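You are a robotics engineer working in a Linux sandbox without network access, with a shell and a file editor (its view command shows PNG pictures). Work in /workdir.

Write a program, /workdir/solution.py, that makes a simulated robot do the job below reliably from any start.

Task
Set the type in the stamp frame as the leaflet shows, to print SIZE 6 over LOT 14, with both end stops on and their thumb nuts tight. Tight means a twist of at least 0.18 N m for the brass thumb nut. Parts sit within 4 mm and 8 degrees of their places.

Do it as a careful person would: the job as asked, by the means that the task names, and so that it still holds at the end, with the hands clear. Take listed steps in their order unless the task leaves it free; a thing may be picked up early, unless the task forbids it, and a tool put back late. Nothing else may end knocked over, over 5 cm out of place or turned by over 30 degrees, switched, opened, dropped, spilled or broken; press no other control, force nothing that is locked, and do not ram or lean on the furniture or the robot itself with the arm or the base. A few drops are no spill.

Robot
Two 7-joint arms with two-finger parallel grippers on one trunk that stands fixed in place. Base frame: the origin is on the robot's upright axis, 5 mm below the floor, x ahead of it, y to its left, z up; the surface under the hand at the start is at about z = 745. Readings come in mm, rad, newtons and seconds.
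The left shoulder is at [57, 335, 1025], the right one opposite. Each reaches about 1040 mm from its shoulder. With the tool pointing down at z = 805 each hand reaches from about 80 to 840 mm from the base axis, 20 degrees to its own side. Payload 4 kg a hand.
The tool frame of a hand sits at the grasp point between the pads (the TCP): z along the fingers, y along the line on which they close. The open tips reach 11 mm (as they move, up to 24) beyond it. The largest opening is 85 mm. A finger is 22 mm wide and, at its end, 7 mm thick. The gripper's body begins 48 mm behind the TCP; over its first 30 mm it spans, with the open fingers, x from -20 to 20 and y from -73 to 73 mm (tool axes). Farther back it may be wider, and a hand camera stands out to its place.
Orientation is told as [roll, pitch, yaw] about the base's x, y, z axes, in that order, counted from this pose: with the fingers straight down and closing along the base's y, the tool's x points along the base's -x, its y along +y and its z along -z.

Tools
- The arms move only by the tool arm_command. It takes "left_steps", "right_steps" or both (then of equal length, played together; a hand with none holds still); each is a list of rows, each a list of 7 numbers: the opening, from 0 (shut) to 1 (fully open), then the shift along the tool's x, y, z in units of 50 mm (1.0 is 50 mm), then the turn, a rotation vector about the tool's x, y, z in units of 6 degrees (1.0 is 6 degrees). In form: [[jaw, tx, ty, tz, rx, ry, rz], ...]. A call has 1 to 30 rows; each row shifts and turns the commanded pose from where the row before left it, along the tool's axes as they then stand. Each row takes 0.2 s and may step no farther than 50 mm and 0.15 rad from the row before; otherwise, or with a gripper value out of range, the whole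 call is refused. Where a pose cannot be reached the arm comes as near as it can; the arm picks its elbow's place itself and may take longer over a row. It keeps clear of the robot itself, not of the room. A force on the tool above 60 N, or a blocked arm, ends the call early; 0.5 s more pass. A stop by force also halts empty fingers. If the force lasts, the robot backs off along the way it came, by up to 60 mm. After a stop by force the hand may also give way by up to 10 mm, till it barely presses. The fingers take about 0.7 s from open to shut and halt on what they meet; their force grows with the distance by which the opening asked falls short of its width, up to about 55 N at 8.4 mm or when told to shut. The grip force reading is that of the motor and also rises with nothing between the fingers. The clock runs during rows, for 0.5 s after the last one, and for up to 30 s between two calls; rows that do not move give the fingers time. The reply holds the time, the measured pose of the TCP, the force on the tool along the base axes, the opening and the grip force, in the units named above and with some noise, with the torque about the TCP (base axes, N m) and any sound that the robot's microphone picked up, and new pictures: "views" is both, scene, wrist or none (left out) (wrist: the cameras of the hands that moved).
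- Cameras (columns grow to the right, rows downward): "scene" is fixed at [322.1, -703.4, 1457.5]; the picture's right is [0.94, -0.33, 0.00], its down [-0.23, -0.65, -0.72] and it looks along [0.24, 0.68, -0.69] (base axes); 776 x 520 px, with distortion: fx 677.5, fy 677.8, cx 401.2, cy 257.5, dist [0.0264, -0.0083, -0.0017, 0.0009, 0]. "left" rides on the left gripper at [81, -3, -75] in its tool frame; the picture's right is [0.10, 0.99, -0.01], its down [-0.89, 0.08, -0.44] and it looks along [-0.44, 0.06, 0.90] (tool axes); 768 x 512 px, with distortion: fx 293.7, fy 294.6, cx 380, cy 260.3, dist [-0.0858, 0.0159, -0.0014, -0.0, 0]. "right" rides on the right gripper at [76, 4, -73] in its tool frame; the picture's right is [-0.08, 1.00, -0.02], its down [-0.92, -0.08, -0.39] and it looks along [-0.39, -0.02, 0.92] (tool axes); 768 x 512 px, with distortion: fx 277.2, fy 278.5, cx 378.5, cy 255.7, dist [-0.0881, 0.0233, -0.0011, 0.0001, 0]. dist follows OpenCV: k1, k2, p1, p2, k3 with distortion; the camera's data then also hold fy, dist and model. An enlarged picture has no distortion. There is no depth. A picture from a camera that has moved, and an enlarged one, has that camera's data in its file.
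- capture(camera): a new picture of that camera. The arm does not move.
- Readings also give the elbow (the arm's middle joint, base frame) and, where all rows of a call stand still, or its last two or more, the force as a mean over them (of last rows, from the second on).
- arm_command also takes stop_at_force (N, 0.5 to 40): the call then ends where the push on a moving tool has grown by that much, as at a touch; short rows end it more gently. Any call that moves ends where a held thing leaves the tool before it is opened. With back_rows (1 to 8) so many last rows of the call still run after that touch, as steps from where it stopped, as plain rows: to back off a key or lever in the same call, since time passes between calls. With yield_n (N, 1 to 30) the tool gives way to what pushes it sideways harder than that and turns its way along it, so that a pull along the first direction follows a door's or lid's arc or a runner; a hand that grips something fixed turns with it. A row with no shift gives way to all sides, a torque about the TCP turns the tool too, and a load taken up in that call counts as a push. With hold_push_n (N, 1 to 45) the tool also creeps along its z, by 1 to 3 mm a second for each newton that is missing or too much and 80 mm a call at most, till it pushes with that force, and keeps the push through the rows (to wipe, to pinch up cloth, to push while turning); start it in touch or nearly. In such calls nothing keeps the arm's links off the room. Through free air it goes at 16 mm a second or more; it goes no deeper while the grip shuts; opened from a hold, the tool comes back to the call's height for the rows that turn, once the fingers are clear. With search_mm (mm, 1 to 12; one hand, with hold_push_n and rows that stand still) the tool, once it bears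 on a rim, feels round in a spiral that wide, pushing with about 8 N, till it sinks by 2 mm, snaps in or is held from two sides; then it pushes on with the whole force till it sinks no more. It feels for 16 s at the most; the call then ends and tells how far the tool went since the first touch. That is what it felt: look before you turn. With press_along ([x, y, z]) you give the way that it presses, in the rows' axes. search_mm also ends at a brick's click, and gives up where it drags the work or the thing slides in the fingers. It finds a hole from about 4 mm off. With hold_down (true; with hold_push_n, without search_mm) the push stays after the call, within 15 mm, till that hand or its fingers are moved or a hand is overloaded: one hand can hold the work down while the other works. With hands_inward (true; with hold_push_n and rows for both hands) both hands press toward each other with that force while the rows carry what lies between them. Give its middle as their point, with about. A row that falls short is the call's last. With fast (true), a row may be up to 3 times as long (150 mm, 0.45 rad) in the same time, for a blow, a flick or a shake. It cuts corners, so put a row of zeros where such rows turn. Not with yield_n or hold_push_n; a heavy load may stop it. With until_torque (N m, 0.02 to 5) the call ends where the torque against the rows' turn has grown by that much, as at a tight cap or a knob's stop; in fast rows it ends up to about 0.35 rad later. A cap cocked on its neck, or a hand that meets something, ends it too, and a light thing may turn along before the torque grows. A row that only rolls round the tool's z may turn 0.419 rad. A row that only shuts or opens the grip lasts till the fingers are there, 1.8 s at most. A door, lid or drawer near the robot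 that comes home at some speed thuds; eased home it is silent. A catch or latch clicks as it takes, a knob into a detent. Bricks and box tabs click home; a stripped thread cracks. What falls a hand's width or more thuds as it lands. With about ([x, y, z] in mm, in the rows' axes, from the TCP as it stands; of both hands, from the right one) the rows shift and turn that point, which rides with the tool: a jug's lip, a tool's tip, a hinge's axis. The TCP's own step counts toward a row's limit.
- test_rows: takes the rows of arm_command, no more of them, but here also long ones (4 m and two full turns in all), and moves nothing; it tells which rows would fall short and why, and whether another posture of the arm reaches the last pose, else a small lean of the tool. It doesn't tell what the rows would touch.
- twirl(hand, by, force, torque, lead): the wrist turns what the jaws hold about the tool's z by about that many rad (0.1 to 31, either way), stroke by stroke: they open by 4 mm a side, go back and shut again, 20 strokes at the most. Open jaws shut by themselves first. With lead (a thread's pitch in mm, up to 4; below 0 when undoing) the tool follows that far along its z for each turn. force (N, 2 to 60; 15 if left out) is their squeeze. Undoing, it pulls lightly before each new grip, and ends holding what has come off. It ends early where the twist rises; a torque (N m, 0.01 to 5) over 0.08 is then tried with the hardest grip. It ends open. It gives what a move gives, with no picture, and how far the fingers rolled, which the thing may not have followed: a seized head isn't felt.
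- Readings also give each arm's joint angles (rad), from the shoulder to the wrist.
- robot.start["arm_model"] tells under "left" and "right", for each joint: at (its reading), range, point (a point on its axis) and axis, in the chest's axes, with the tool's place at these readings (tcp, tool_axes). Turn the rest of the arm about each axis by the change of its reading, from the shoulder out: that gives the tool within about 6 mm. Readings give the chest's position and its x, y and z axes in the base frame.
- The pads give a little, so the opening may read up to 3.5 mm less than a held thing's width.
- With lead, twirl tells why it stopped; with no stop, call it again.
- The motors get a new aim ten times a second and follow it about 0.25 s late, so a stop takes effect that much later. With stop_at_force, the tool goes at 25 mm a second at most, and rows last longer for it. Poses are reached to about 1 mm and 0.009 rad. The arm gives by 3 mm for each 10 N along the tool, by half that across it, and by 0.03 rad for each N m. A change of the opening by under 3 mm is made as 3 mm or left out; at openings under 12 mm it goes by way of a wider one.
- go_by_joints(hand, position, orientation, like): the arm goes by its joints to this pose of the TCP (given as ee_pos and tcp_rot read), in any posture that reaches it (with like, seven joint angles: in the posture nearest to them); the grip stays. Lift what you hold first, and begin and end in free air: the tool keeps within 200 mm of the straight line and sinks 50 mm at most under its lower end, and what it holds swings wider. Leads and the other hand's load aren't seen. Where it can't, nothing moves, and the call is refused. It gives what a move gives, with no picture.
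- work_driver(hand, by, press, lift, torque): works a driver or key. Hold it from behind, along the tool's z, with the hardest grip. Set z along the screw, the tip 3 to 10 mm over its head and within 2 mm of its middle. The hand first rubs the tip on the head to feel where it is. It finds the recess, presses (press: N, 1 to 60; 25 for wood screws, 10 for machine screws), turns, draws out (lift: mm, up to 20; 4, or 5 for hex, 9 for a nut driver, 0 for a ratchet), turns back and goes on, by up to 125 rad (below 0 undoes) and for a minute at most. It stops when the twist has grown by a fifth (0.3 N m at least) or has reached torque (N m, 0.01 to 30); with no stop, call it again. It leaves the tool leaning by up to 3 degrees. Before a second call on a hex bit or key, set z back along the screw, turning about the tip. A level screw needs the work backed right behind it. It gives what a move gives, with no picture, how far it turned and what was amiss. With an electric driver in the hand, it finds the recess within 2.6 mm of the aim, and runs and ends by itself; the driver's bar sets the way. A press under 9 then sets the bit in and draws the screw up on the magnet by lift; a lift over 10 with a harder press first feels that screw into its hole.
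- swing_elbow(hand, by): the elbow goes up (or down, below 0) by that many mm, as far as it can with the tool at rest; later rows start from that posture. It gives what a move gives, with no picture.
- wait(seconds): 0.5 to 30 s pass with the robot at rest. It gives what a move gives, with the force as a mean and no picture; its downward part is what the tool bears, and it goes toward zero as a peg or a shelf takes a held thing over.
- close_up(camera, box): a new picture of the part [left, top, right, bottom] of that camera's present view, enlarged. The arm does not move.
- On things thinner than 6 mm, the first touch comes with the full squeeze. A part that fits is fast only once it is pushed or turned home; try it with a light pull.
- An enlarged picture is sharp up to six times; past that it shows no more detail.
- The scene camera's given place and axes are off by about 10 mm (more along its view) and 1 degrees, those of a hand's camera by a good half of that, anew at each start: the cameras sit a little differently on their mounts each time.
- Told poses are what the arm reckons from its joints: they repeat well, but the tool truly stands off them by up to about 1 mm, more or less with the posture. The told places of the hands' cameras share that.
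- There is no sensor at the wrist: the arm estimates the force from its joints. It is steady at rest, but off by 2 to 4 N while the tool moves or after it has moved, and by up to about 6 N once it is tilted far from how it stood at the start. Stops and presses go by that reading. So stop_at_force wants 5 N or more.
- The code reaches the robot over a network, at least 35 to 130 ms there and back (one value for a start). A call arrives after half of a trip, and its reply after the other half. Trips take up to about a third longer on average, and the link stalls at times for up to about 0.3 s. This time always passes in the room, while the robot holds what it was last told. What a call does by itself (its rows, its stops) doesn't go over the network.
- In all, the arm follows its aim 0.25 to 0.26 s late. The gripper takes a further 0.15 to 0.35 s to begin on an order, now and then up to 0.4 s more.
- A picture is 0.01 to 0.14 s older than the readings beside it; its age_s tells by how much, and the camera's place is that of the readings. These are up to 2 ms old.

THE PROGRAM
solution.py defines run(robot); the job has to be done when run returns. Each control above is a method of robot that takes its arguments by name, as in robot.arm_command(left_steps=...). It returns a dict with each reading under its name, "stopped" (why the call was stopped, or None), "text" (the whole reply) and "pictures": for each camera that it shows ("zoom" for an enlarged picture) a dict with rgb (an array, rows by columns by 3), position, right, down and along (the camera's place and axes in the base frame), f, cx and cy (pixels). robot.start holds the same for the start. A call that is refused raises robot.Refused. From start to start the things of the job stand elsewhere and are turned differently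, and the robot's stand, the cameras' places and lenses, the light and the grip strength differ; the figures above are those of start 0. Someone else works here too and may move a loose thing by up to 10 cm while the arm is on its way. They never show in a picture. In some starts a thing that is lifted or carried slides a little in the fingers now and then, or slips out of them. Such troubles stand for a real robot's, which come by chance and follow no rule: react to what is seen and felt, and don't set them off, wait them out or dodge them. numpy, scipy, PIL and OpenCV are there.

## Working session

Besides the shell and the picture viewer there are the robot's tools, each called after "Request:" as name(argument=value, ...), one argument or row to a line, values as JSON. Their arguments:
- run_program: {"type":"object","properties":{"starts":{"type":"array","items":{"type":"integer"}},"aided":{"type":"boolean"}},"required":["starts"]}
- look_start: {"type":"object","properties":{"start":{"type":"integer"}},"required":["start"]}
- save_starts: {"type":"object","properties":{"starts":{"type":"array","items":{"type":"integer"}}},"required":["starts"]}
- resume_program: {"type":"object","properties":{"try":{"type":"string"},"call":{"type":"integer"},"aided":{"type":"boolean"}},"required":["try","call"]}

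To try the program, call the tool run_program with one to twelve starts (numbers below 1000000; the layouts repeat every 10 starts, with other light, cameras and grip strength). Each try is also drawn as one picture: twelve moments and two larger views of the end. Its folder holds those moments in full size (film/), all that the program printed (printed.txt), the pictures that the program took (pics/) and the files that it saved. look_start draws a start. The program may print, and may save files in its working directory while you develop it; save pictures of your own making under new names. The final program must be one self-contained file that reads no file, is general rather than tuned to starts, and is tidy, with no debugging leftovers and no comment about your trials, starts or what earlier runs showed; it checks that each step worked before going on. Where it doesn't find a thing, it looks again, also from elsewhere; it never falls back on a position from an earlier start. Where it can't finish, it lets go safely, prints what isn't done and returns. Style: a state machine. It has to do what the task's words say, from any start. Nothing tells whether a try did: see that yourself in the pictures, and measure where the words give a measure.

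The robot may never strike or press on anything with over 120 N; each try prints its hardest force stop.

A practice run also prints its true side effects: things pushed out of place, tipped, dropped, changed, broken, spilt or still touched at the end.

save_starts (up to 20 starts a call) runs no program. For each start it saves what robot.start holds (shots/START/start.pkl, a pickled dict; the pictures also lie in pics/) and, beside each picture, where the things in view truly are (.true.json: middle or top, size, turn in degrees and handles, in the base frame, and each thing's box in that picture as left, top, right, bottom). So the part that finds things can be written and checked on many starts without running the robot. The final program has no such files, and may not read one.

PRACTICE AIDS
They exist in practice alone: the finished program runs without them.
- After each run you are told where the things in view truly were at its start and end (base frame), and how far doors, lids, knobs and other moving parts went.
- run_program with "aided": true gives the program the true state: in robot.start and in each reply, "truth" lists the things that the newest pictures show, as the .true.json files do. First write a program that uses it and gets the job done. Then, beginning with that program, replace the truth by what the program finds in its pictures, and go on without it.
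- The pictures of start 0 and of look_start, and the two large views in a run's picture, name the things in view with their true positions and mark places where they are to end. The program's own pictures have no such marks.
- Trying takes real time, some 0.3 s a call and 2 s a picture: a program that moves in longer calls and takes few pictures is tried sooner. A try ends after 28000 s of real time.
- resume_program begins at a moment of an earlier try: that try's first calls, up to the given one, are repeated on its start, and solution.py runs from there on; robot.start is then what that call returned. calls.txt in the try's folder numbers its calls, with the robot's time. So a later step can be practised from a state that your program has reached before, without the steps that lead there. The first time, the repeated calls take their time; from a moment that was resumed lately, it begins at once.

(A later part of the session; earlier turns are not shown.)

Request:
run_program(
  starts=[0,4,5,6,7,8,9],
  aided=true,
)

```text
start 0: the program ran to its end; ended at 592 s after 325 calls; force stops 0; side effects: none; picture: runs/015_start0/film.png
truly, at the start (base frame, mm): stamp frame middle [558.0, 12.0, 770.0], turned -88.0 degrees; letter s block middle [678.0, -339.0, 765.0], turned 113.0 degrees; letter i block middle [456.0, 116.0, 757.0], turned 155.0 degrees; letter z block middle [433.0, 49.0, 757.0], turned 27.0 degrees; letter e block middle [799.0, 149.0, 757.0], turned 173.0 degrees; wide spacer middle [836.0, 228.0, 755.0], turned 87.0 degrees; figure six block middle [411.0, -153.0, 757.0], turned 68.0 degrees; letter l block middle [737.0, 110.0, 765.0], turned -10.0 degrees; letter o block middle [689.0, -36.0, 757.0], turned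 147.0 degrees; letter t block middle [699.0, 39.0, 757.0], turned -177.0 degrees; narrow spacer middle [746.0, -15.0, 755.0], turned 106.0 degrees; figure one block middle [711.0, 269.0, 765.0], turned 42.0 degrees; figure four block middle [444.0, -46.0, 757.0], turned -81.0 degrees; end stop middle [775.0, 281.0, 762.0], turned 8.0 degrees; end stop middle [497.0, -342.0, 755.0], turned -90.0 degrees; brass thumb nut middle [751.0, 182.0, 758.0], turned -99.0 degrees
truly, at the end (base frame, mm): stamp frame middle [558.0, 12.0, 770.0], turned -88.0 degrees; letter s block middle [593.0, -54.0, 772.0], turned 92.0 degrees; letter i block middle [591.0, -38.0, 772.0], turned 92.0 degrees; letter z block middle [591.0, -22.0, 772.0], turned 92.0 degrees; letter e block middle [451.0, -224.0, 754.0], turned -131.0 degrees; wide spacer middle [836.0, 228.0, 755.0], turned 87.0 degrees; figure six block middle [407.0, -118.0, 757.0], turned 68.0 degrees; letter l block middle [737.0, 110.0, 765.0], turned -10.0 degrees; letter o block middle [689.0, -36.0, 757.0], turned 147.0 degrees; letter t block middle [699.0, 39.0, 757.0], turned -177.0 degrees; narrow spacer middle [746.0, -15.0, 755.0], turned 106.0 degrees; figure one block middle [711.0, 269.0, 765.0], turned 42.0 degrees; figure four block middle [444.0, -46.0, 757.0], turned -81.0 degrees; end stop middle [775.0, 281.0, 762.0], turned 8.0 degrees; end stop middle [497.0, -342.0, 755.0], turned -90.0 degrees; brass thumb nut middle [751.0, 182.0, 758.0], turned -99.0 degrees
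Not done: E, wide spacer, 6, L, O, T, narrow spacer, 1, 4, end stop, end stop, thumb nut, thumb nut

start 4: the program ran to its end; ended at 1374 s after 908 calls; force stops 0; side effects: none; picture: runs/015_start4/film.png
truly, at the start (base frame, mm): stamp frame middle [507.0, 45.0, 759.0], turned -93.0 degrees; letter s block middle [798.0, -64.0, 746.0], turned 170.0 degrees; letter i block middle [639.0, -62.0, 746.0], turned -102.0 degrees; letter z block middle [702.0, -331.0, 746.0], turned -63.0 degrees; letter e block middle [577.0, 292.0, 746.0], turned -38.0 degrees; wide spacer middle [658.0, 21.0, 744.0], turned -5.0 degrees; figure six block middle [792.0, 3.0, 746.0], turned 12.0 degrees; letter l block middle [808.0, 217.0, 754.0], turned 178.0 degrees; letter o block middle [527.0, -316.0, 746.0], turned -23.0 degrees; letter t block middle [621.0, 185.0, 754.0], turned 93.0 degrees; narrow spacer middle [723.0, -40.0, 744.0], turned -47.0 degrees; figure one block middle [523.0, -137.0, 746.0], turned -157.0 degrees; figure four block middle [762.0, -182.0, 754.0], turned -89.0 degrees; end stop middle [670.0, 311.0, 752.0], turned 101.0 degrees; end stop middle [737.0, 61.0, 744.0], turned 67.0 degrees; brass thumb nut middle [708.0, 346.0, 741.0], turned -3.0 degrees
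truly, at the end (base frame, mm): stamp frame middle [507.0, 45.0, 759.0], turned -93.0 degrees; letter s block middle [537.0, -27.0, 762.0], turned -93.0 degrees; letter i block middle [538.0, -10.0, 762.0], turned -93.0 degrees; letter z block middle [539.0, 7.0, 762.0], turned 87.0 degrees; letter e block middle [540.0, 28.0, 762.0], turned -93.0 degrees; wide spacer middle [541.0, 51.0, 760.0], turned -93.0 degrees; figure six block middle [542.0, 76.0, 762.0], turned -93.0 degrees; letter l block middle [471.0, -26.0, 762.0], turned -93.0 degrees; letter o block middle [472.0, -3.0, 762.0], turned -93.0 degrees; letter t block middle [473.0, 23.0, 762.0], turned -93.0 degrees; narrow spacer middle [474.0, 43.0, 760.0], turned 87.0 degrees; figure one block middle [475.0, 58.0, 762.0], turned -93.0 degrees; figure four block middle [476.0, 79.0, 762.0], turned -93.0 degrees; end stop middle [477.0, 110.0, 760.0], turned 87.0 degrees; end stop middle [543.0, 107.0, 760.0], turned 87.0 degrees; brass thumb nut middle [709.0, 346.0, 741.0], turned -3.0 degrees
Not done: thumb nut, thumb nut

start 5: the program ran to its end; ended at 1320 s after 844 calls; force stops 0; side effects: none; picture: runs/015_start5/film.png
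truly, at the start (base frame, mm): stamp frame middle [518.0, 16.0, 761.0], turned -30.0 degrees; letter s block middle [675.0, 8.0, 749.0], turned -54.0 degrees; letter i block middle [453.0, 155.0, 749.0], turned 92.0 degrees; letter z block middle [574.0, 127.0, 757.0], turned -66.0 degrees; letter e block middle [576.0, 198.0, 757.0], turned -28.0 degrees; wide spacer middle [664.0, -184.0, 755.0], turned 63.0 degrees; figure six block middle [711.0, 254.0, 757.0], turned -55.0 degrees; letter l block middle [781.0, -36.0, 749.0], turned -74.0 degrees; letter o block middle [565.0, -254.0, 754.0], turned 56.0 degrees; letter t block middle [717.0, 348.0, 749.0], turned -71.0 degrees; narrow spacer middle [631.0, -249.0, 755.0], turned -114.0 degrees; figure one block middle [820.0, 266.0, 749.0], turned -135.0 degrees; figure four block middle [533.0, -169.0, 749.0], turned -80.0 degrees; end stop middle [686.0, 187.0, 755.0], turned -112.0 degrees; end stop middle [728.0, -233.0, 755.0], turned 73.0 degrees; brass thumb nut middle [500.0, 245.0, 743.0], turned 27.0 degrees
truly, at the end (base frame, mm): stamp frame middle [518.0, 16.0, 761.0], turned -30.0 degrees; letter s block middle [587.0, 10.0, 763.0], turned -30.0 degrees; letter i block middle [574.0, 17.0, 763.0], turned 150.0 degrees; letter z block middle [561.0, 25.0, 763.0], turned -30.0 degrees; letter e block middle [545.0, 34.0, 763.0], turned -30.0 degrees; wide spacer middle [528.0, 44.0, 761.0], turned 150.0 degrees; figure six block middle [508.0, 56.0, 763.0], turned -29.0 degrees; letter l block middle [558.0, -41.0, 763.0], turned -30.0 degrees; letter o block middle [541.0, -31.0, 763.0], turned 150.0 degrees; letter t block middle [522.0, -19.0, 763.0], turned -30.0 degrees; narrow spacer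 middle [507.0, -11.0, 761.0], turned 150.0 degrees; figure one block middle [495.0, -5.0, 763.0], turned -30.0 degrees; figure four block middle [480.0, 5.0, 763.0], turned -30.0 degrees; end stop middle [455.0, 19.0, 761.0], turned -31.0 degrees; end stop middle [485.0, 69.0, 761.0], turned 150.0 degrees; brass thumb nut middle [500.0, 245.0, 743.0], turned 27.0 degrees
Not done: wide spacer, thumb nut, thumb nut

start 6: the program crashed; ended at 1311 s after 865 calls; force stops 0; side effects: none; picture: runs/015_start6/film.png
truly, at the start (base frame, mm): stamp frame middle [541.0, 72.0, 761.0], turned -169.0 degrees; letter s block middle [843.0, -98.0, 746.0], turned -158.0 degrees; letter i block middle [615.0, -88.0, 757.0], turned 81.0 degrees; letter z block middle [743.0, -163.0, 757.0], turned -121.0 degrees; letter e block middle [524.0, 313.0, 748.0], turned -114.0 degrees; wide spacer middle [678.0, 419.0, 755.0], turned 99.0 degrees; figure six block middle [709.0, -316.0, 748.0], turned -40.0 degrees; letter l block middle [830.0, 380.0, 748.0], turned 10.0 degrees; letter o block middle [457.0, 231.0, 748.0], turned 2.0 degrees; letter t block middle [757.0, 421.0, 757.0], turned -20.0 degrees; narrow spacer middle [583.0, -37.0, 746.0], turned 9.0 degrees; figure one block middle [708.0, 110.0, 748.0], turned 165.0 degrees; figure four block middle [508.0, -197.0, 748.0], turned -34.0 degrees; end stop middle [424.0, 285.0, 746.0], turned -11.0 degrees; end stop middle [768.0, 133.0, 746.0], turned -26.0 degrees; brass thumb nut middle [614.0, 393.0, 750.0], turned 178.0 degrees
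truly, at the end (base frame, mm): stamp frame middle [541.0, 72.0, 761.0], turned -169.0 degrees; letter s block middle [480.0, 28.0, 763.0], turned -169.0 degrees; letter i block middle [496.0, 31.0, 763.0], turned -169.0 degrees; letter z block middle [512.0, 34.0, 763.0], turned 11.0 degrees; letter e block middle [532.0, 38.0, 763.0], turned -169.0 degrees; wide spacer middle [556.0, 42.0, 763.0], turned 12.0 degrees; figure six block middle [578.0, 47.0, 763.0], turned -169.0 degrees; letter o block middle [488.0, 94.0, 763.0], turned 11.0 degrees; letter t block middle [512.0, 99.0, 763.0], turned -169.0 degrees; narrow spacer middle [530.0, 103.0, 761.0], turned -169.0 degrees; figure one block middle [545.0, 106.0, 763.0], turned -169.0 degrees; figure four block middle [564.0, 109.0, 763.0], turned -169.0 degrees; end stop middle [596.0, 116.0, 761.0], turned 11.0 degrees; end stop middle [607.0, 52.0, 761.0], turned -169.0 degrees; brass thumb nut middle [606.0, 194.0, 742.0], turned 119.0 degrees; brass thumb nut middle [649.0, -137.0, 750.0], turned 33.0 degrees
Traceback (most recent call last):
  File "solution.py", line 1790, in run
    try: (globals().get('experiment') or Job.run)(_JOB[0])
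         ~~~~~~~~~~~~~~~~~~~~~~~~~~~~~~~~~~~~~~~~^^^^^^^^^
  File "solution.py", line 1811, in experiment
    job.run()
    ~~~~~~~^^
  File "solution.py", line 1397, in run
    state = getattr(self, state.name.lower())()
  File "solution.py", line 1553, in search
    self.confirm(part, nearest_views(views, part.pose[:3, 3], 3), 3.0)
    ~~~~~~~~~~~~^^^^^^^^^^^^^^^^^^^^^^^^^^^^^^^^^^^^^^^^^^^^^^^^^^^^^^
  File "solution.py", line 1771, in g
    return f(self,*a,**k)
  File "solution.py", line 1503, in confirm
    T, share = fit(shape, scene.frame_pose @ part.seat, views, (4, 2.5, 1.5, 1), LEVEL[[0, 1, 3]], solids)
               ~~~^^^^^^^^^^^^^^^^^^^^^^^^^^^^^^^^^^^^^^^^^^^^^^^^^^^^^^^^^^^^^^^^^^^^^^^^^^^^^^^^^^^^^^^^
  File "solution.py", line 663, in fit
    rows = np.concatenate([edge_equations(shape, T, view, reach, solids) for view in views])
ValueError: need at least one array to concatenate

start 7: the program ran to its end; ended at 1436 s after 899 calls; force stops 0; side effects: none; picture: runs/015_start7/film.png
truly, at the start (base frame, mm): stamp frame middle [551.0, 63.0, 761.0], turned -86.0 degrees; letter s block middle [708.0, -12.0, 750.0], turned -61.0 degrees; letter i block middle [775.0, 142.0, 750.0], turned -10.0 degrees; letter z block middle [688.0, 312.0, 757.0], turned -136.0 degrees; letter e block middle [674.0, -74.0, 757.0], turned -113.0 degrees; wide spacer middle [721.0, 66.0, 748.0], turned 73.0 degrees; figure six block middle [453.0, -96.0, 750.0], turned 31.0 degrees; letter l block middle [411.0, 164.0, 750.0], turned -143.0 degrees; letter o block middle [783.0, -236.0, 750.0], turned -31.0 degrees; letter t block middle [523.0, 293.0, 750.0], turned -113.0 degrees; narrow spacer middle [764.0, -108.0, 748.0],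 turned 29.0 degrees; figure one block middle [737.0, 308.0, 757.0], turned -17.0 degrees; figure four block middle [507.0, -305.0, 750.0], turned -167.0 degrees; end stop middle [698.0, 203.0, 756.0], turned -1.0 degrees; end stop middle [449.0, 58.0, 748.0], turned -78.0 degrees; brass thumb nut middle [777.0, 254.0, 744.0], turned -83.0 degrees
truly, at the end (base frame, mm): stamp frame middle [551.0, 64.0, 761.0], turned -86.0 degrees; letter s block middle [584.0, 3.0, 764.0], turned -86.0 degrees; letter i block middle [583.0, 18.0, 764.0], turned -86.0 degrees; letter z block middle [582.0, 33.0, 764.0], turned -86.0 degrees; letter e block middle [580.0, 52.0, 764.0], turned -86.0 degrees; wide spacer middle [579.0, 71.0, 764.0], turned 91.0 degrees; figure six block middle [578.0, 93.0, 764.0], turned -87.0 degrees; letter l block middle [526.0, -2.0, 764.0], turned -86.0 degrees; letter o block middle [524.0, 18.0, 764.0], turned 94.0 degrees; letter t block middle [523.0, 41.0, 764.0], turned -86.0 degrees; narrow spacer middle [522.0, 58.0, 762.0], turned -86.0 degrees; figure one block middle [521.0, 71.0, 764.0], turned -86.0 degrees; figure four block middle [519.0, 90.0, 764.0], turned -86.0 degrees; end stop middle [518.0, 117.0, 762.0], turned -86.0 degrees; end stop middle [576.0, 122.0, 762.0], turned -86.0 degrees; brass thumb nut middle [516.0, 118.0, 785.0], turned -143.0 degrees
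Not done: thumb nut

start 8: the program ran to its end; ended at 1419 s after 820 calls; force stops 0; side effects: none; picture: runs/015_start8/film.png
truly, at the start (base frame, mm): stamp frame middle [578.0, 139.0, 763.0], turned -73.0 degrees; letter s block middle [575.0, -138.0, 759.0], turned -162.0 degrees; letter i block middle [772.0, 63.0, 751.0], turned -168.0 degrees; letter z block middle [723.0, -247.0, 751.0], turned -19.0 degrees; letter e block middle [705.0, 199.0, 751.0], turned 17.0 degrees; wide spacer middle [521.0, 321.0, 749.0], turned 28.0 degrees; figure six block middle [444.0, -109.0, 751.0], turned 49.0 degrees; letter l block middle [648.0, 348.0, 759.0], turned -33.0 degrees; letter o block middle [525.0, -44.0, 751.0], turned -169.0 degrees; letter t block middle [717.0, 140.0, 751.0], turned -147.0 degrees; narrow spacer middle [836.0, -211.0, 749.0], turned 100.0 degrees; figure one block middle [783.0, 183.0, 751.0], turned -134.0 degrees; figure four block middle [723.0, -145.0, 759.0], turned 14.0 degrees; end stop middle [700.0, 381.0, 757.0], turned 35.0 degrees; end stop middle [856.0, -143.0, 749.0], turned -176.0 degrees; brass thumb nut middle [582.0, 440.0, 753.0], turned 123.0 degrees
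truly, at the end (base frame, mm): stamp frame middle [575.0, 138.0, 763.0], turned -71.0 degrees; letter s block middle [624.0, 86.0, 766.0], turned -71.0 degrees; letter i block middle [620.0, 101.0, 766.0], turned -71.0 degrees; letter z block middle [614.0, 116.0, 766.0], turned 109.0 degrees; letter e block middle [608.0, 135.0, 766.0], turned -71.0 degrees; wide spacer middle [601.0, 155.0, 764.0], turned -71.0 degrees; figure six block middle [593.0, 177.0, 766.0], turned -71.0 degrees; letter l block middle [567.0, 65.0, 766.0], turned -71.0 degrees; letter o block middle [560.0, 85.0, 766.0], turned 109.0 degrees; letter t block middle [552.0, 108.0, 766.0], turned -71.0 degrees; narrow spacer middle [539.0, 147.0, 761.0], turned -96.0 degrees; figure one block middle [786.0, 187.0, 751.0], turned -132.0 degrees; figure four block middle [721.0, -145.0, 759.0], turned 15.0 degrees; end stop middle [700.0, 381.0, 757.0], turned 35.0 degrees; end stop middle [856.0, -143.0, 749.0], turned -176.0 degrees; brass thumb nut middle [582.0, 440.0, 753.0], turned 123.0 degrees
Not done: narrow spacer, 1, 4, end stop, end stop, thumb nut, thumb nut

start 9: the program ran to its end; ended at 328 s after 163 calls; force stops 0; side effects: none; picture: runs/015_start9/film.png
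truly, at the start (base frame, mm): stamp frame middle [479.0, 57.0, 754.0], turned -178.0 degrees; letter s block middle [643.0, -53.0, 750.0], turned 80.0 degrees; letter i block middle [647.0, 138.0, 742.0], turned -25.0 degrees; letter z block middle [711.0, 107.0, 742.0], turned 31.0 degrees; letter e block middle [763.0, 341.0, 750.0], turned 22.0 degrees; wide spacer middle [815.0, 340.0, 746.0], turned 26.0 degrees; figure six block middle [838.0, -218.0, 742.0], turned 173.0 degrees; letter l block middle [614.0, 65.0, 742.0], turned 153.0 degrees; letter o block middle [449.0, 200.0, 742.0], turned -161.0 degrees; letter t block middle [721.0, 45.0, 742.0], turned -171.0 degrees; narrow spacer middle [787.0, -281.0, 740.0], turned 169.0 degrees; figure one block middle [655.0, -1.0, 742.0], turned 88.0 degrees; figure four block middle [432.0, -218.0, 742.0], turned -108.0 degrees; end stop middle [629.0, 393.0, 748.0], turned 2.0 degrees; end stop middle [436.0, -153.0, 740.0], turned 118.0 degrees; brass thumb nut middle [741.0, 233.0, 744.0], turned 152.0 degrees
truly, at the end (base frame, mm): stamp frame middle [479.0, 57.0, 754.0], turned -178.0 degrees; letter s block middle [415.0, 23.0, 757.0], turned -178.0 degrees; letter i block middle [368.0, 180.0, 736.0], turned -22.0 degrees; letter z block middle [711.0, 107.0, 742.0], turned 31.0 degrees; letter e block middle [763.0, 341.0, 750.0], turned 22.0 degrees; wide spacer middle [815.0, 340.0, 746.0], turned 26.0 degrees; figure six block middle [838.0, -218.0, 742.0], turned 173.0 degrees; letter l block middle [614.0, 65.0, 742.0], turned 153.0 degrees; letter o block middle [449.0, 200.0, 742.0], turned -161.0 degrees; letter t block middle [721.0, 45.0, 742.0], turned -171.0 degrees; narrow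 spacer middle [787.0, -281.0, 740.0], turned 169.0 degrees; figure one block middle [655.0, -1.0, 742.0], turned 88.0 degrees; figure four block middle [432.0, -218.0, 742.0], turned -108.0 degrees; end stop middle [629.0, 393.0, 748.0], turned 2.0 degrees; end stop middle [436.0, -153.0, 740.0], turned 118.0 degrees; brass thumb nut middle [741.0, 233.0, 744.0], turned 152.0 degrees
Not done: I, Z, E, wide spacer, 6, L, O, T, narrow spacer, 1, 4, end stop, end stop, thumb nut, thumb nut
```

```bash
cd /workdir && wc -l dev/*.py && cat dev/k_job.py
```

```text
    79 dev/a_geom.py
    94 dev/b_view.py
    29 dev/base.py
   142 dev/c_arm.py
   281 dev/d_shape.py
    12 dev/data.py
   169 dev/e_fit.py
    72 dev/env.py
    78 dev/f_cal.py
    85 dev/g_relief.py
    89 dev/h_find.py
   166 dev/i_scene.py
   166 dev/j_plan.py
   384 dev/k_job.py
     9 dev/log.py
    16 dev/mont.py
    17 dev/pics.py
     2 dev/sub.py
    60 dev/t_cal.py
    33 dev/t_cal2.py
    17 dev/t_held.py
    52 dev/t_meas.py
    24 dev/t_plan.py
    34 dev/x_collect.py
    19 dev/x_drop.py
    52 dev/x_geo.py
    22 dev/x_nut.py
    37 dev/x_phys.py
     6 dev/x_phys2.py
    50 dev/z_dev.py
  2296 total
# ---------------------------------------------------------------- the job

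# Tool poses for the left hand (x, y, z, yaw, lean), mirrored for the right one.
SURVEY = [(500, 300, 970, 0.15, 0.15), (690, 330, 970, 0.2, -0.1), (690, 90, 970, -0.15, -0.1),
          (430, 70, 950, -0.3, -0.25), (560, 40, 990, 1.5, 0), (660, 220, 990, 3.0, 0), (560, 380, 990, 4.4, 0)]
PARKED = (390, 450, 1010, 0.8, 0)
TOUCH = 8.0            # N
THREAD_PITCH = 1.0
NUT_TORQUE = 0.4       # N m; the wrist's estimate is rough, so well over the 0.18 asked for
TRIES_PER_PART = 14
SURVEYS = 4


class State(enum.Enum):
    SURVEY, SEARCH, CHOOSE, APPROACH, GRASP, CARRY, PUT_ASIDE, SET, CHECK, TIGHTEN, INSPECT, RETIRE, END = range(13)


def mirrored(arm, x, y, z, yaw, lean):
    return pose((x, y * arm.side, z), turn(yaw * arm.side * Z) @ turn(lean * Y) @ TOOL_DOWN)


class Job:
    """The state machine: each state is a method of the same name that returns the next state."""

    def __init__(self, robot):
        self.robot = robot
        self.arms = [Arm(robot, "left"), Arm(robot, "right")]
        self.arm = self.arms[1]
        self.scene = self.part = self.plan = None
        self.holding = False
        self.features = np.zeros((0, 3))
        self.surveys = 0

    def run(self):
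        state = State.SURVEY
        while state is not State.END:
            LOG(state.name, self.part and self.part.shape.name)
            try:
                state = getattr(self, state.name.lower())()
            except self.robot.Refused as refusal:
                print("A call was refused:", refusal)
                state = State.END if state is State.RETIRE else State.RETIRE
        undone = [part.shape.name for part in self.scene.parts if not part.done] if self.scene else ["everything"]
        print("Not done: " + ", ".join(undone) if undone else "SIZE 6 over LOT 14 is set and both nuts are tight.")

    # ---- moving about

    def use(self, arm):
        if arm is not self.arm:
            self.park()
            self.arm = arm

    def park(self):
        self.travel(mirrored(self.arm, *PARKED))

    def raised(self, T):
        return shifted(T, max(self.scene.table + HOVER - T[2, 3], 0) * Z)

    def travel(self, target, **options):
        """Go up, then over to the target, keeping clear of the leaflet."""
        if self.scene is None:
            return self.arm.move(target, rest=1, **options)
        start = self.raised(self.arm.aim)
        if gap(start, self.arm.aim)[0] > 15 and not self.arm.move(start, step=25) and self.holding:
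            return False
        ways = [[target]] + [[shifted(start, back), shifted(target, back), target]
                             for back in ((-70, 0, 0), (-150, 0, 0), (-60, 70 * self.arm.side, 0), (-230, 0, 0))]

        def room(way):
            return min(clearances(self.scene.leaflet, T, 30, WIDE_OPEN).min(initial=25) for T in self.arm.path(way))

        return self.arm.move(*max(ways, key=lambda way: room(way) + 4 * (len(way) == 1)), rest=1, **options)

    def lower(self, target):
        """Go gently down to the target; gives by how much the tool stays above it."""
        self.arm.steer(target, step=4, stop_at_force=TOUCH)
        return self.arm.pose[2, 3] - target[2, 3]

    def release(self):
        self.arm.set_opening(min(max(self.plan.width, self.arm.width) + JAW_ROOM, WIDE_OPEN))
        self.holding = False
        self.arm.move(self.raised(self.arm.aim), step=25, rest=1)

    def look_around(self, point, count):
        """Views of a point from well-spread sides, by the arm that is nearer to it."""
        self.use(min(self.arms, key=lambda arm: np.linalg.norm(arm.shoulder - point) - 90 * (arm is self.arm)))
        options = []
        for lean, yaw in itertools.product([0 * Z, *0.3 * ring(8), *0.55 * ring(8)], np.radians(range(0, 360, 45))):
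            rotation = turn(lean) @ turn(yaw * Z) @ TOOL_DOWN
            T = pose((*point[:2], self.scene.table) - 165 * rotation[:, 2], rotation)
            if self.arm.strain(T) < 0.3 and clearances(self.scene.leaflet, T, 30, WIDE_OPEN).min(initial=25) > 15:
                options.append(T)
        if not options:
            return []
        eyes = np.array([apply(T, (80, 0, -75)) for T in options])
        chosen = [np.argmin([gap(T, self.arm.pose)[1] for T in options])]
        while len(chosen) < min(count, len(options)):
            chosen.append(KDTree(eyes[chosen]).query(eyes)[0].argmax())
        views = []
        for T in sorted((options[i] for i in chosen), key=lambda T: -self.arm.posture(T)[2] * self.arm.joints[6]):
            self.travel(T, opening=WIDE_OPEN)
            views.append(self.arm.look())
        return views

    # ---- the held part

    def still_held(self):
        self.holding = self.arm.width > 0.6 * self.plan.width
        self.part.pose = self.arm.pose @ inverse(self.plan.grasp)
        return self.holding

    def see_held(self, view):
        """Measure how the part sits in the fingers; tells whether it could be seen there."""
        shape, tool = self.part.shape, self.arm.pose
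        expected = tool @ inverse(self.plan.grasp)
        zoom = self.arm.look_closely(view, apply(expected, 1.3 * shape.surface))
        zoom.clear[4:-4, 4:-4] = 1  # the pads hide nothing that lies between them
        LOG('  zoom',_rec_zoom(self,zoom))
        T, score = fit_held(shape, expected, tool[:3, 1], zoom)
        LOG('  held',round(score,2),round(score,2),((T[:3,3]-expected[:3,3])@tool[:3,:3]).round(1),(turn_vector(T[:3,:3]@expected[:3,:3].T)@tool[:3,:3]).round(3))
        if score < 0.5:
            return False
        held = inverse(tool) @ T
        across = held[:3, abs(held[1, :3]).argmax()] if shape.name != NUT else unit(Y - held[:3, 2] * held[1, 2])
        squaring = swing(across * np.sign(across[1]), Y)
        if np.linalg.norm(squaring) < 0.06:
            held = pose(held[:3, 3], turn(squaring) @ held[:3, :3])
        self.plan.grasp, self.part.pose = inverse(held), tool @ held
        return True

    def seat_error(self, part):
        """How far a part is from its seat, in the frame's axes, and by what angle it is turned."""
        T = inverse(self.scene.frame_pose) @ part.pose
        return T[:3, 3] - part.seat[:3, 3], part.shape.angle_between(T[:3, :3], part.seat[:3, :3])

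    def confirm(self, part, views, tolerance):
        """See whether a part is in its seat, and note it."""
        scene, shape = self.scene, part.shape
        solids = scene.solids(part.pose[:3, 3], part)
        if shape.name == NUT:
            fits = [fit(shape, shifted(scene.frame_pose @ part.seat, rise * Z), views, (2, 1.5, 1), FREE[[2]], solids)
                    for rise in (0, 3, 6, 9, 12)]
            T, share = max(fits, key=lambda option: option[1])
        else:
            T, share = fit(shape, scene.frame_pose @ part.seat, views, (4, 2.5, 1.5, 1), LEVEL[[0, 1, 3]], solids)
        score = merit(shape, T, share, views, solids)
        part.lost = share < 0.45 or score < (0.3 if part.seated else 0.5)
        if not part.lost:
            part.pose = T
        error, angle = self.seat_error(part)
        LOG('  confirm',shape.name,round(share,2),round(score,2),error.round(1),round(angle,3))
        part.seated = not part.lost and np.hypot(*error[:2]) < tolerance and error[2] < 11 and angle < 0.1
        return part.seated

    # ---- the states

    def survey(self):
        """Look over the whole table with both hands; find the frame, the parts and the obstacles."""
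        if self.surveys == SURVEYS:
            return State.RETIRE
        aside = self.surveys * np.array((-15, 25 * (-1) ** self.surveys, 0))
        self.surveys += 1
        views = []
        for arm in self.arms:
            self.use(arm)
            pictures, tools = [], []
            for place in SURVEY:
                self.travel(shifted(mirrored(arm, *place), aside), opening=WIDE_OPEN)
                pictures.append(arm.picture())
                tools.append(arm.pose)
            if self.scene is None:
                arm.mount, arm.cast, features = calibrate(pictures, tools, arm.width)
                self.features = np.r_[self.features, features]
            views += map(arm.view_of, pictures, tools)
        T, share, scale = find_frame(views, (self.scene.scale,) if self.scene else (0.94, 1.0, 1.06))
        LOG('frame',T[:3,3],share,scale)
        if share < 0.42:
            return State.SURVEY
        if self.scene is None:
            self.scene = Scene(T, scale)
            self.scene.leaflet = leaflet_points(self.features, views, self.scene.table)
        self.scene.put_frame(T)
        self.scene.map_clutter(self.scene.find_parts(views, ROOM_LOW, ROOM_HIGH))
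        return State.CHOOSE

    def search(self):
        """Look again, from several sides, where the part was last known to be."""
        self.part.lost, point = True, self.part.pose[:3, 3]
        views = self.look_around(point, 5)
        if np.linalg.norm(point - self.scene.frame_pose[:3, 3]) < 160:
            if not self.scene.refit_frame(views):
                return State.SURVEY
            for part in self.scene.parts:
                if part.seated or (part is self.part and np.linalg.norm(self.seat_error(part)[0]) < 10):
                    self.confirm(part, nearest_views(views, part.pose[:3, 3], 3), 3.0)
        self.scene.find_parts(views, point[:2] - 220, point[:2] + 220)
        return State.CHOOSE

    def choose(self):
        """Take the next part in the leaflet's order, or what lies in its way, and plan its next move."""
        part = next((part for part in self.scene.parts if not part.done), None)
        if part is None:
            return State.INSPECT
        if part.lost:
            return State.SURVEY
        self.surveys = 0
        blocker = None if part.seated else self.scene.in_the_way(part)
        self.part = blocker or part
        self.part.tries += 1
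        if self.part.tries > TRIES_PER_PART:
            return State.RETIRE
        if part.seated:
            return State.TIGHTEN
        self.part.seated = False
        self.plan = Planner(self.scene, self.arms, self.part).plan(aside=blocker is not None)
        if self.plan: LOG(' plan',self.part.shape.name,self.plan.arm.name,self.plan.final,round(self.plan.cost,1),round(self.plan.width,2),self.plan.grasp[:3,2:].T.round(2).tolist())
        return State.APPROACH if self.plan else State.SEARCH

    def approach(self):
        """Come over the part and see, twice on the way down, that it still lies there."""
        part, plan = self.part, self.plan
        self.use(plan.arm)
        planned = part.pose
        if not self.travel(self.raised(planned @ plan.grasp), opening=plan.width + JAW_ROOM):
            return State.CHOOSE
        view = self.arm.look()
        if not self.scene.refit(part, [view]):
            return State.SEARCH
        if part.shape.name in (STOP, NUT) and not part.way_known:
            zoom = self.arm.look_closely(view, apply(part.pose, part.shape.surface))
            LOG('  zoom',_rec_zoom(self,zoom,'way'))
            part.pose, part.way_known = true_way_round(part.shape, part.pose, zoom), True
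        if gap(part.pose, planned)[0] > 3 or part.shape.angle_between(part.pose[:3, :3], planned[:3, :3]) > 0.1:
            return State.CHOOSE
        self.arm.move(shifted(part.pose @ plan.grasp, 24 * Z), step=20, rest=1)
        return State.GRASP if self.scene.refit(part, [self.arm.look()]) else State.SEARCH

    def grasp(self):
        part, plan, arm = self.part, self.plan, self.arm
        if self.lower(part.pose @ plan.grasp) > 3.5:
            arm.move(self.raised(arm.aim), step=25)
            return State.SEARCH
        arm.set_opening(0.0)
        LOG('  width',arm.width,round(arm.width-plan.width,2))
        if not -7 < arm.width - plan.width < 3:
            self.scene.empty_places += [part.pose[:3, 3]] * (arm.width < 3 and part.tries > 1)
            self.release()
            return State.SEARCH
        plan.grasp, self.holding = inverse(part.pose) @ arm.pose, True
        return State.CARRY

    def carry(self):
        plan = self.plan
        goal = self.scene.frame_pose @ plan.goal if plan.final else plan.goal
        arrived = self.travel(self.raised(goal @ plan.grasp))
        if not self.still_held():
            return State.SEARCH
        if not arrived:
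            return self.replan(aside=True)
        return State.SET if plan.final else State.PUT_ASIDE

    def replan(self, aside):
        """Find a place for the part as it now sits in the fingers."""
        self.part.tries += 1
        held = Plan(self.arm, self.plan.grasp, self.plan.width)
        plan = Planner(self.scene, [self.arm] if not aside else self.arms, self.part).plan(held, aside)
        if plan is None or self.part.tries > TRIES_PER_PART:
            return State.RETIRE
        self.plan = plan
        return State.CARRY

    def put_aside(self):
        """Put the part on a bare place, from where it can be taken better."""
        part, plan, arm = self.part, self.plan, self.arm
        self.see_held(arm.look())
        arm.move(shifted(plan.goal @ plan.grasp, 25 * Z), step=20)
        if self.lower(plan.goal @ plan.grasp) > 8 and self.still_held():
            self.scene.clutter = np.r_[self.scene.clutter, plan.goal[None, :3, 3]]
            return self.replan(aside=True)
        if self.still_held():
            self.release()
            part.pose = levelled(part.pose)
            if not quarter_turns(part.shape, part.pose[:3, :3]) and self.scene.refit(part, [arm.look()]):
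                return State.CHOOSE
        return State.SEARCH

    def set(self):
        """Lower the part into its channel or onto its stud; type is then slid up to its neighbour."""
        part, plan, arm, scene = self.part, self.plan, self.arm, self.scene
        on_stud = part.shape.name in (STOP, NUT)
        back = 0.0 if on_stud else 3.5
        entry = (STUD_TOP if on_stud else RAIL_TOP) * scene.scale - part.shape.bottom(part.seat)

        def tool(along, up):
            return scene.frame_pose @ shifted(plan.goal, (along, 0, up)) @ plan.grasp

        for height in (entry + (8 if on_stud else 19), entry + 3):
            view = arm.look()
            if not self.still_held():
                return State.SEARCH
            if not self.see_held(view) or not scene.refit_frame([view], part.shape.solids(part.pose)):
                return self.replan(aside=True)
            if Planner(scene, [arm], part).cost(arm, tool(-1, 1), plan.width, 1) == np.inf:
                return self.replan(aside=True)
            arm.steer(tool(-back, height), step=10)
        arm.settle(tool(-back, entry + 3))
        short = self.lower(tool(-back, entry - 8 if part.shape.name == NUT else -0.5))
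        LOG('  short',round(short,1))
        if not self.still_held():
            self.release()
            return State.CHECK
        if short > 4:
            arm.move(self.raised(arm.aim), step=20)
            return self.replan(aside=part.tries % 3 == 0)
        if not on_stud:
            miss = (tool(0.6, 0)[:3, 3] - arm.pose[:3, 3]) @ scene.frame_pose[:3, 0]
            arm.shift(miss * scene.frame_pose[:3, 0], step=1.5)
            LOG('  slid',((arm.pose[:3,3]-tool(0,0)[:3,3])@scene.frame_pose[:3,:3]).round(1))
        self.still_held()
        self.release()
        return State.CHECK

    def check(self):
        view = self.arm.look()
        self.scene.refit_frame([view], self.part.shape.solids(self.part.pose))
        self.confirm(self.part, [view], 1.8 if self.part.tries < 5 else 3.0)
        return State.SEARCH if self.part.lost else State.CHOOSE

    def tighten(self):
        """Run the nut down its stud by a few turns, or, once it is down, twist it tight."""
        part, scene = self.part, self.scene
        width = 2 * part.shape.half[0] + 1
        grasps = [pose(part.pose[:3, 3] + (tip_depth(width) + 0.3) * Z, turn(yaw * Z) @ TOOL_DOWN)
                  for yaw in np.radians(range(0, 360, 15))]
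        arm, tool = min(itertools.product(self.arms, grasps), key=lambda option: (
            option[0].strain(self.raised(option[1])) + 0.5 * (option[0] is not self.arm)
            + 0.1 * abs(option[0].posture(option[1])[2] - option[0].joints[6])))
        self.use(arm)
        self.plan = Plan(arm, inverse(part.pose) @ tool, width)
        self.travel(self.raised(tool), opening=width + JAW_ROOM + 3)
        view = arm.look()
        if not scene.refit_frame([view]) or not self.confirm(part, [view], 3.0):
            return State.SEARCH
        tool[:3, 3] = part.pose[:3, 3] + (tip_depth(width) + 0.3) * Z
        arm.move(shifted(tool, 14 * Z), step=20)
        if self.lower(tool) > 2.5:
            return State.CHOOSE
        arm.settle(tool)
        stops = []
        for angle in (2 * np.pi * (self.seat_error(part)[0][2] / THREAD_PITCH + 1.5), 1.0):
            reply = arm.read(self.robot.twirl(hand=arm.name, by=float(np.clip(angle, 1, 31)),
                                              lead=THREAD_PITCH, torque=NUT_TORQUE))
            LOG('  twirl',(arm.pose[:3,3]-tool[:3,3]).round(1),arm.force,reply=reply)
            stops.append("torque" in (reply["stopped"] or ""))
            if not stops[-1]:
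                break
        arm.aim, arm.opening = arm.pose, arm.width
        arm.move(self.raised(arm.aim), step=25, rest=1)
        view = arm.look()
        scene.refit_frame([view])
        part.tight = self.confirm(part, [view], 3.0) and all(stops) and self.seat_error(part)[0][2] < 2.0
        return State.SEARCH if part.lost else State.CHOOSE

    def inspect(self):
        """Look the finished frame over; whatever is out of its seat is taken up again."""
        views = self.look_around(self.scene.frame_pose[:3, 3], 3)
        self.scene.refit_frame(views)
        for part in self.scene.parts:
            self.confirm(part, nearest_views(views, part.pose[:3, 3], 3), 3.5)
        return State.RETIRE

    def retire(self):
        """Put down whatever is held and take the hands clear."""
        if self.holding:
            self.lower(shifted(self.arm.pose, (self.scene.table - self.part.shape.bottom(self.part.pose)) * Z))
            self.release()
        self.park()
        for arm in self.arms:
            arm.move(arm.home)
        return State.END


def run(robot):
    Job(robot).run()
```

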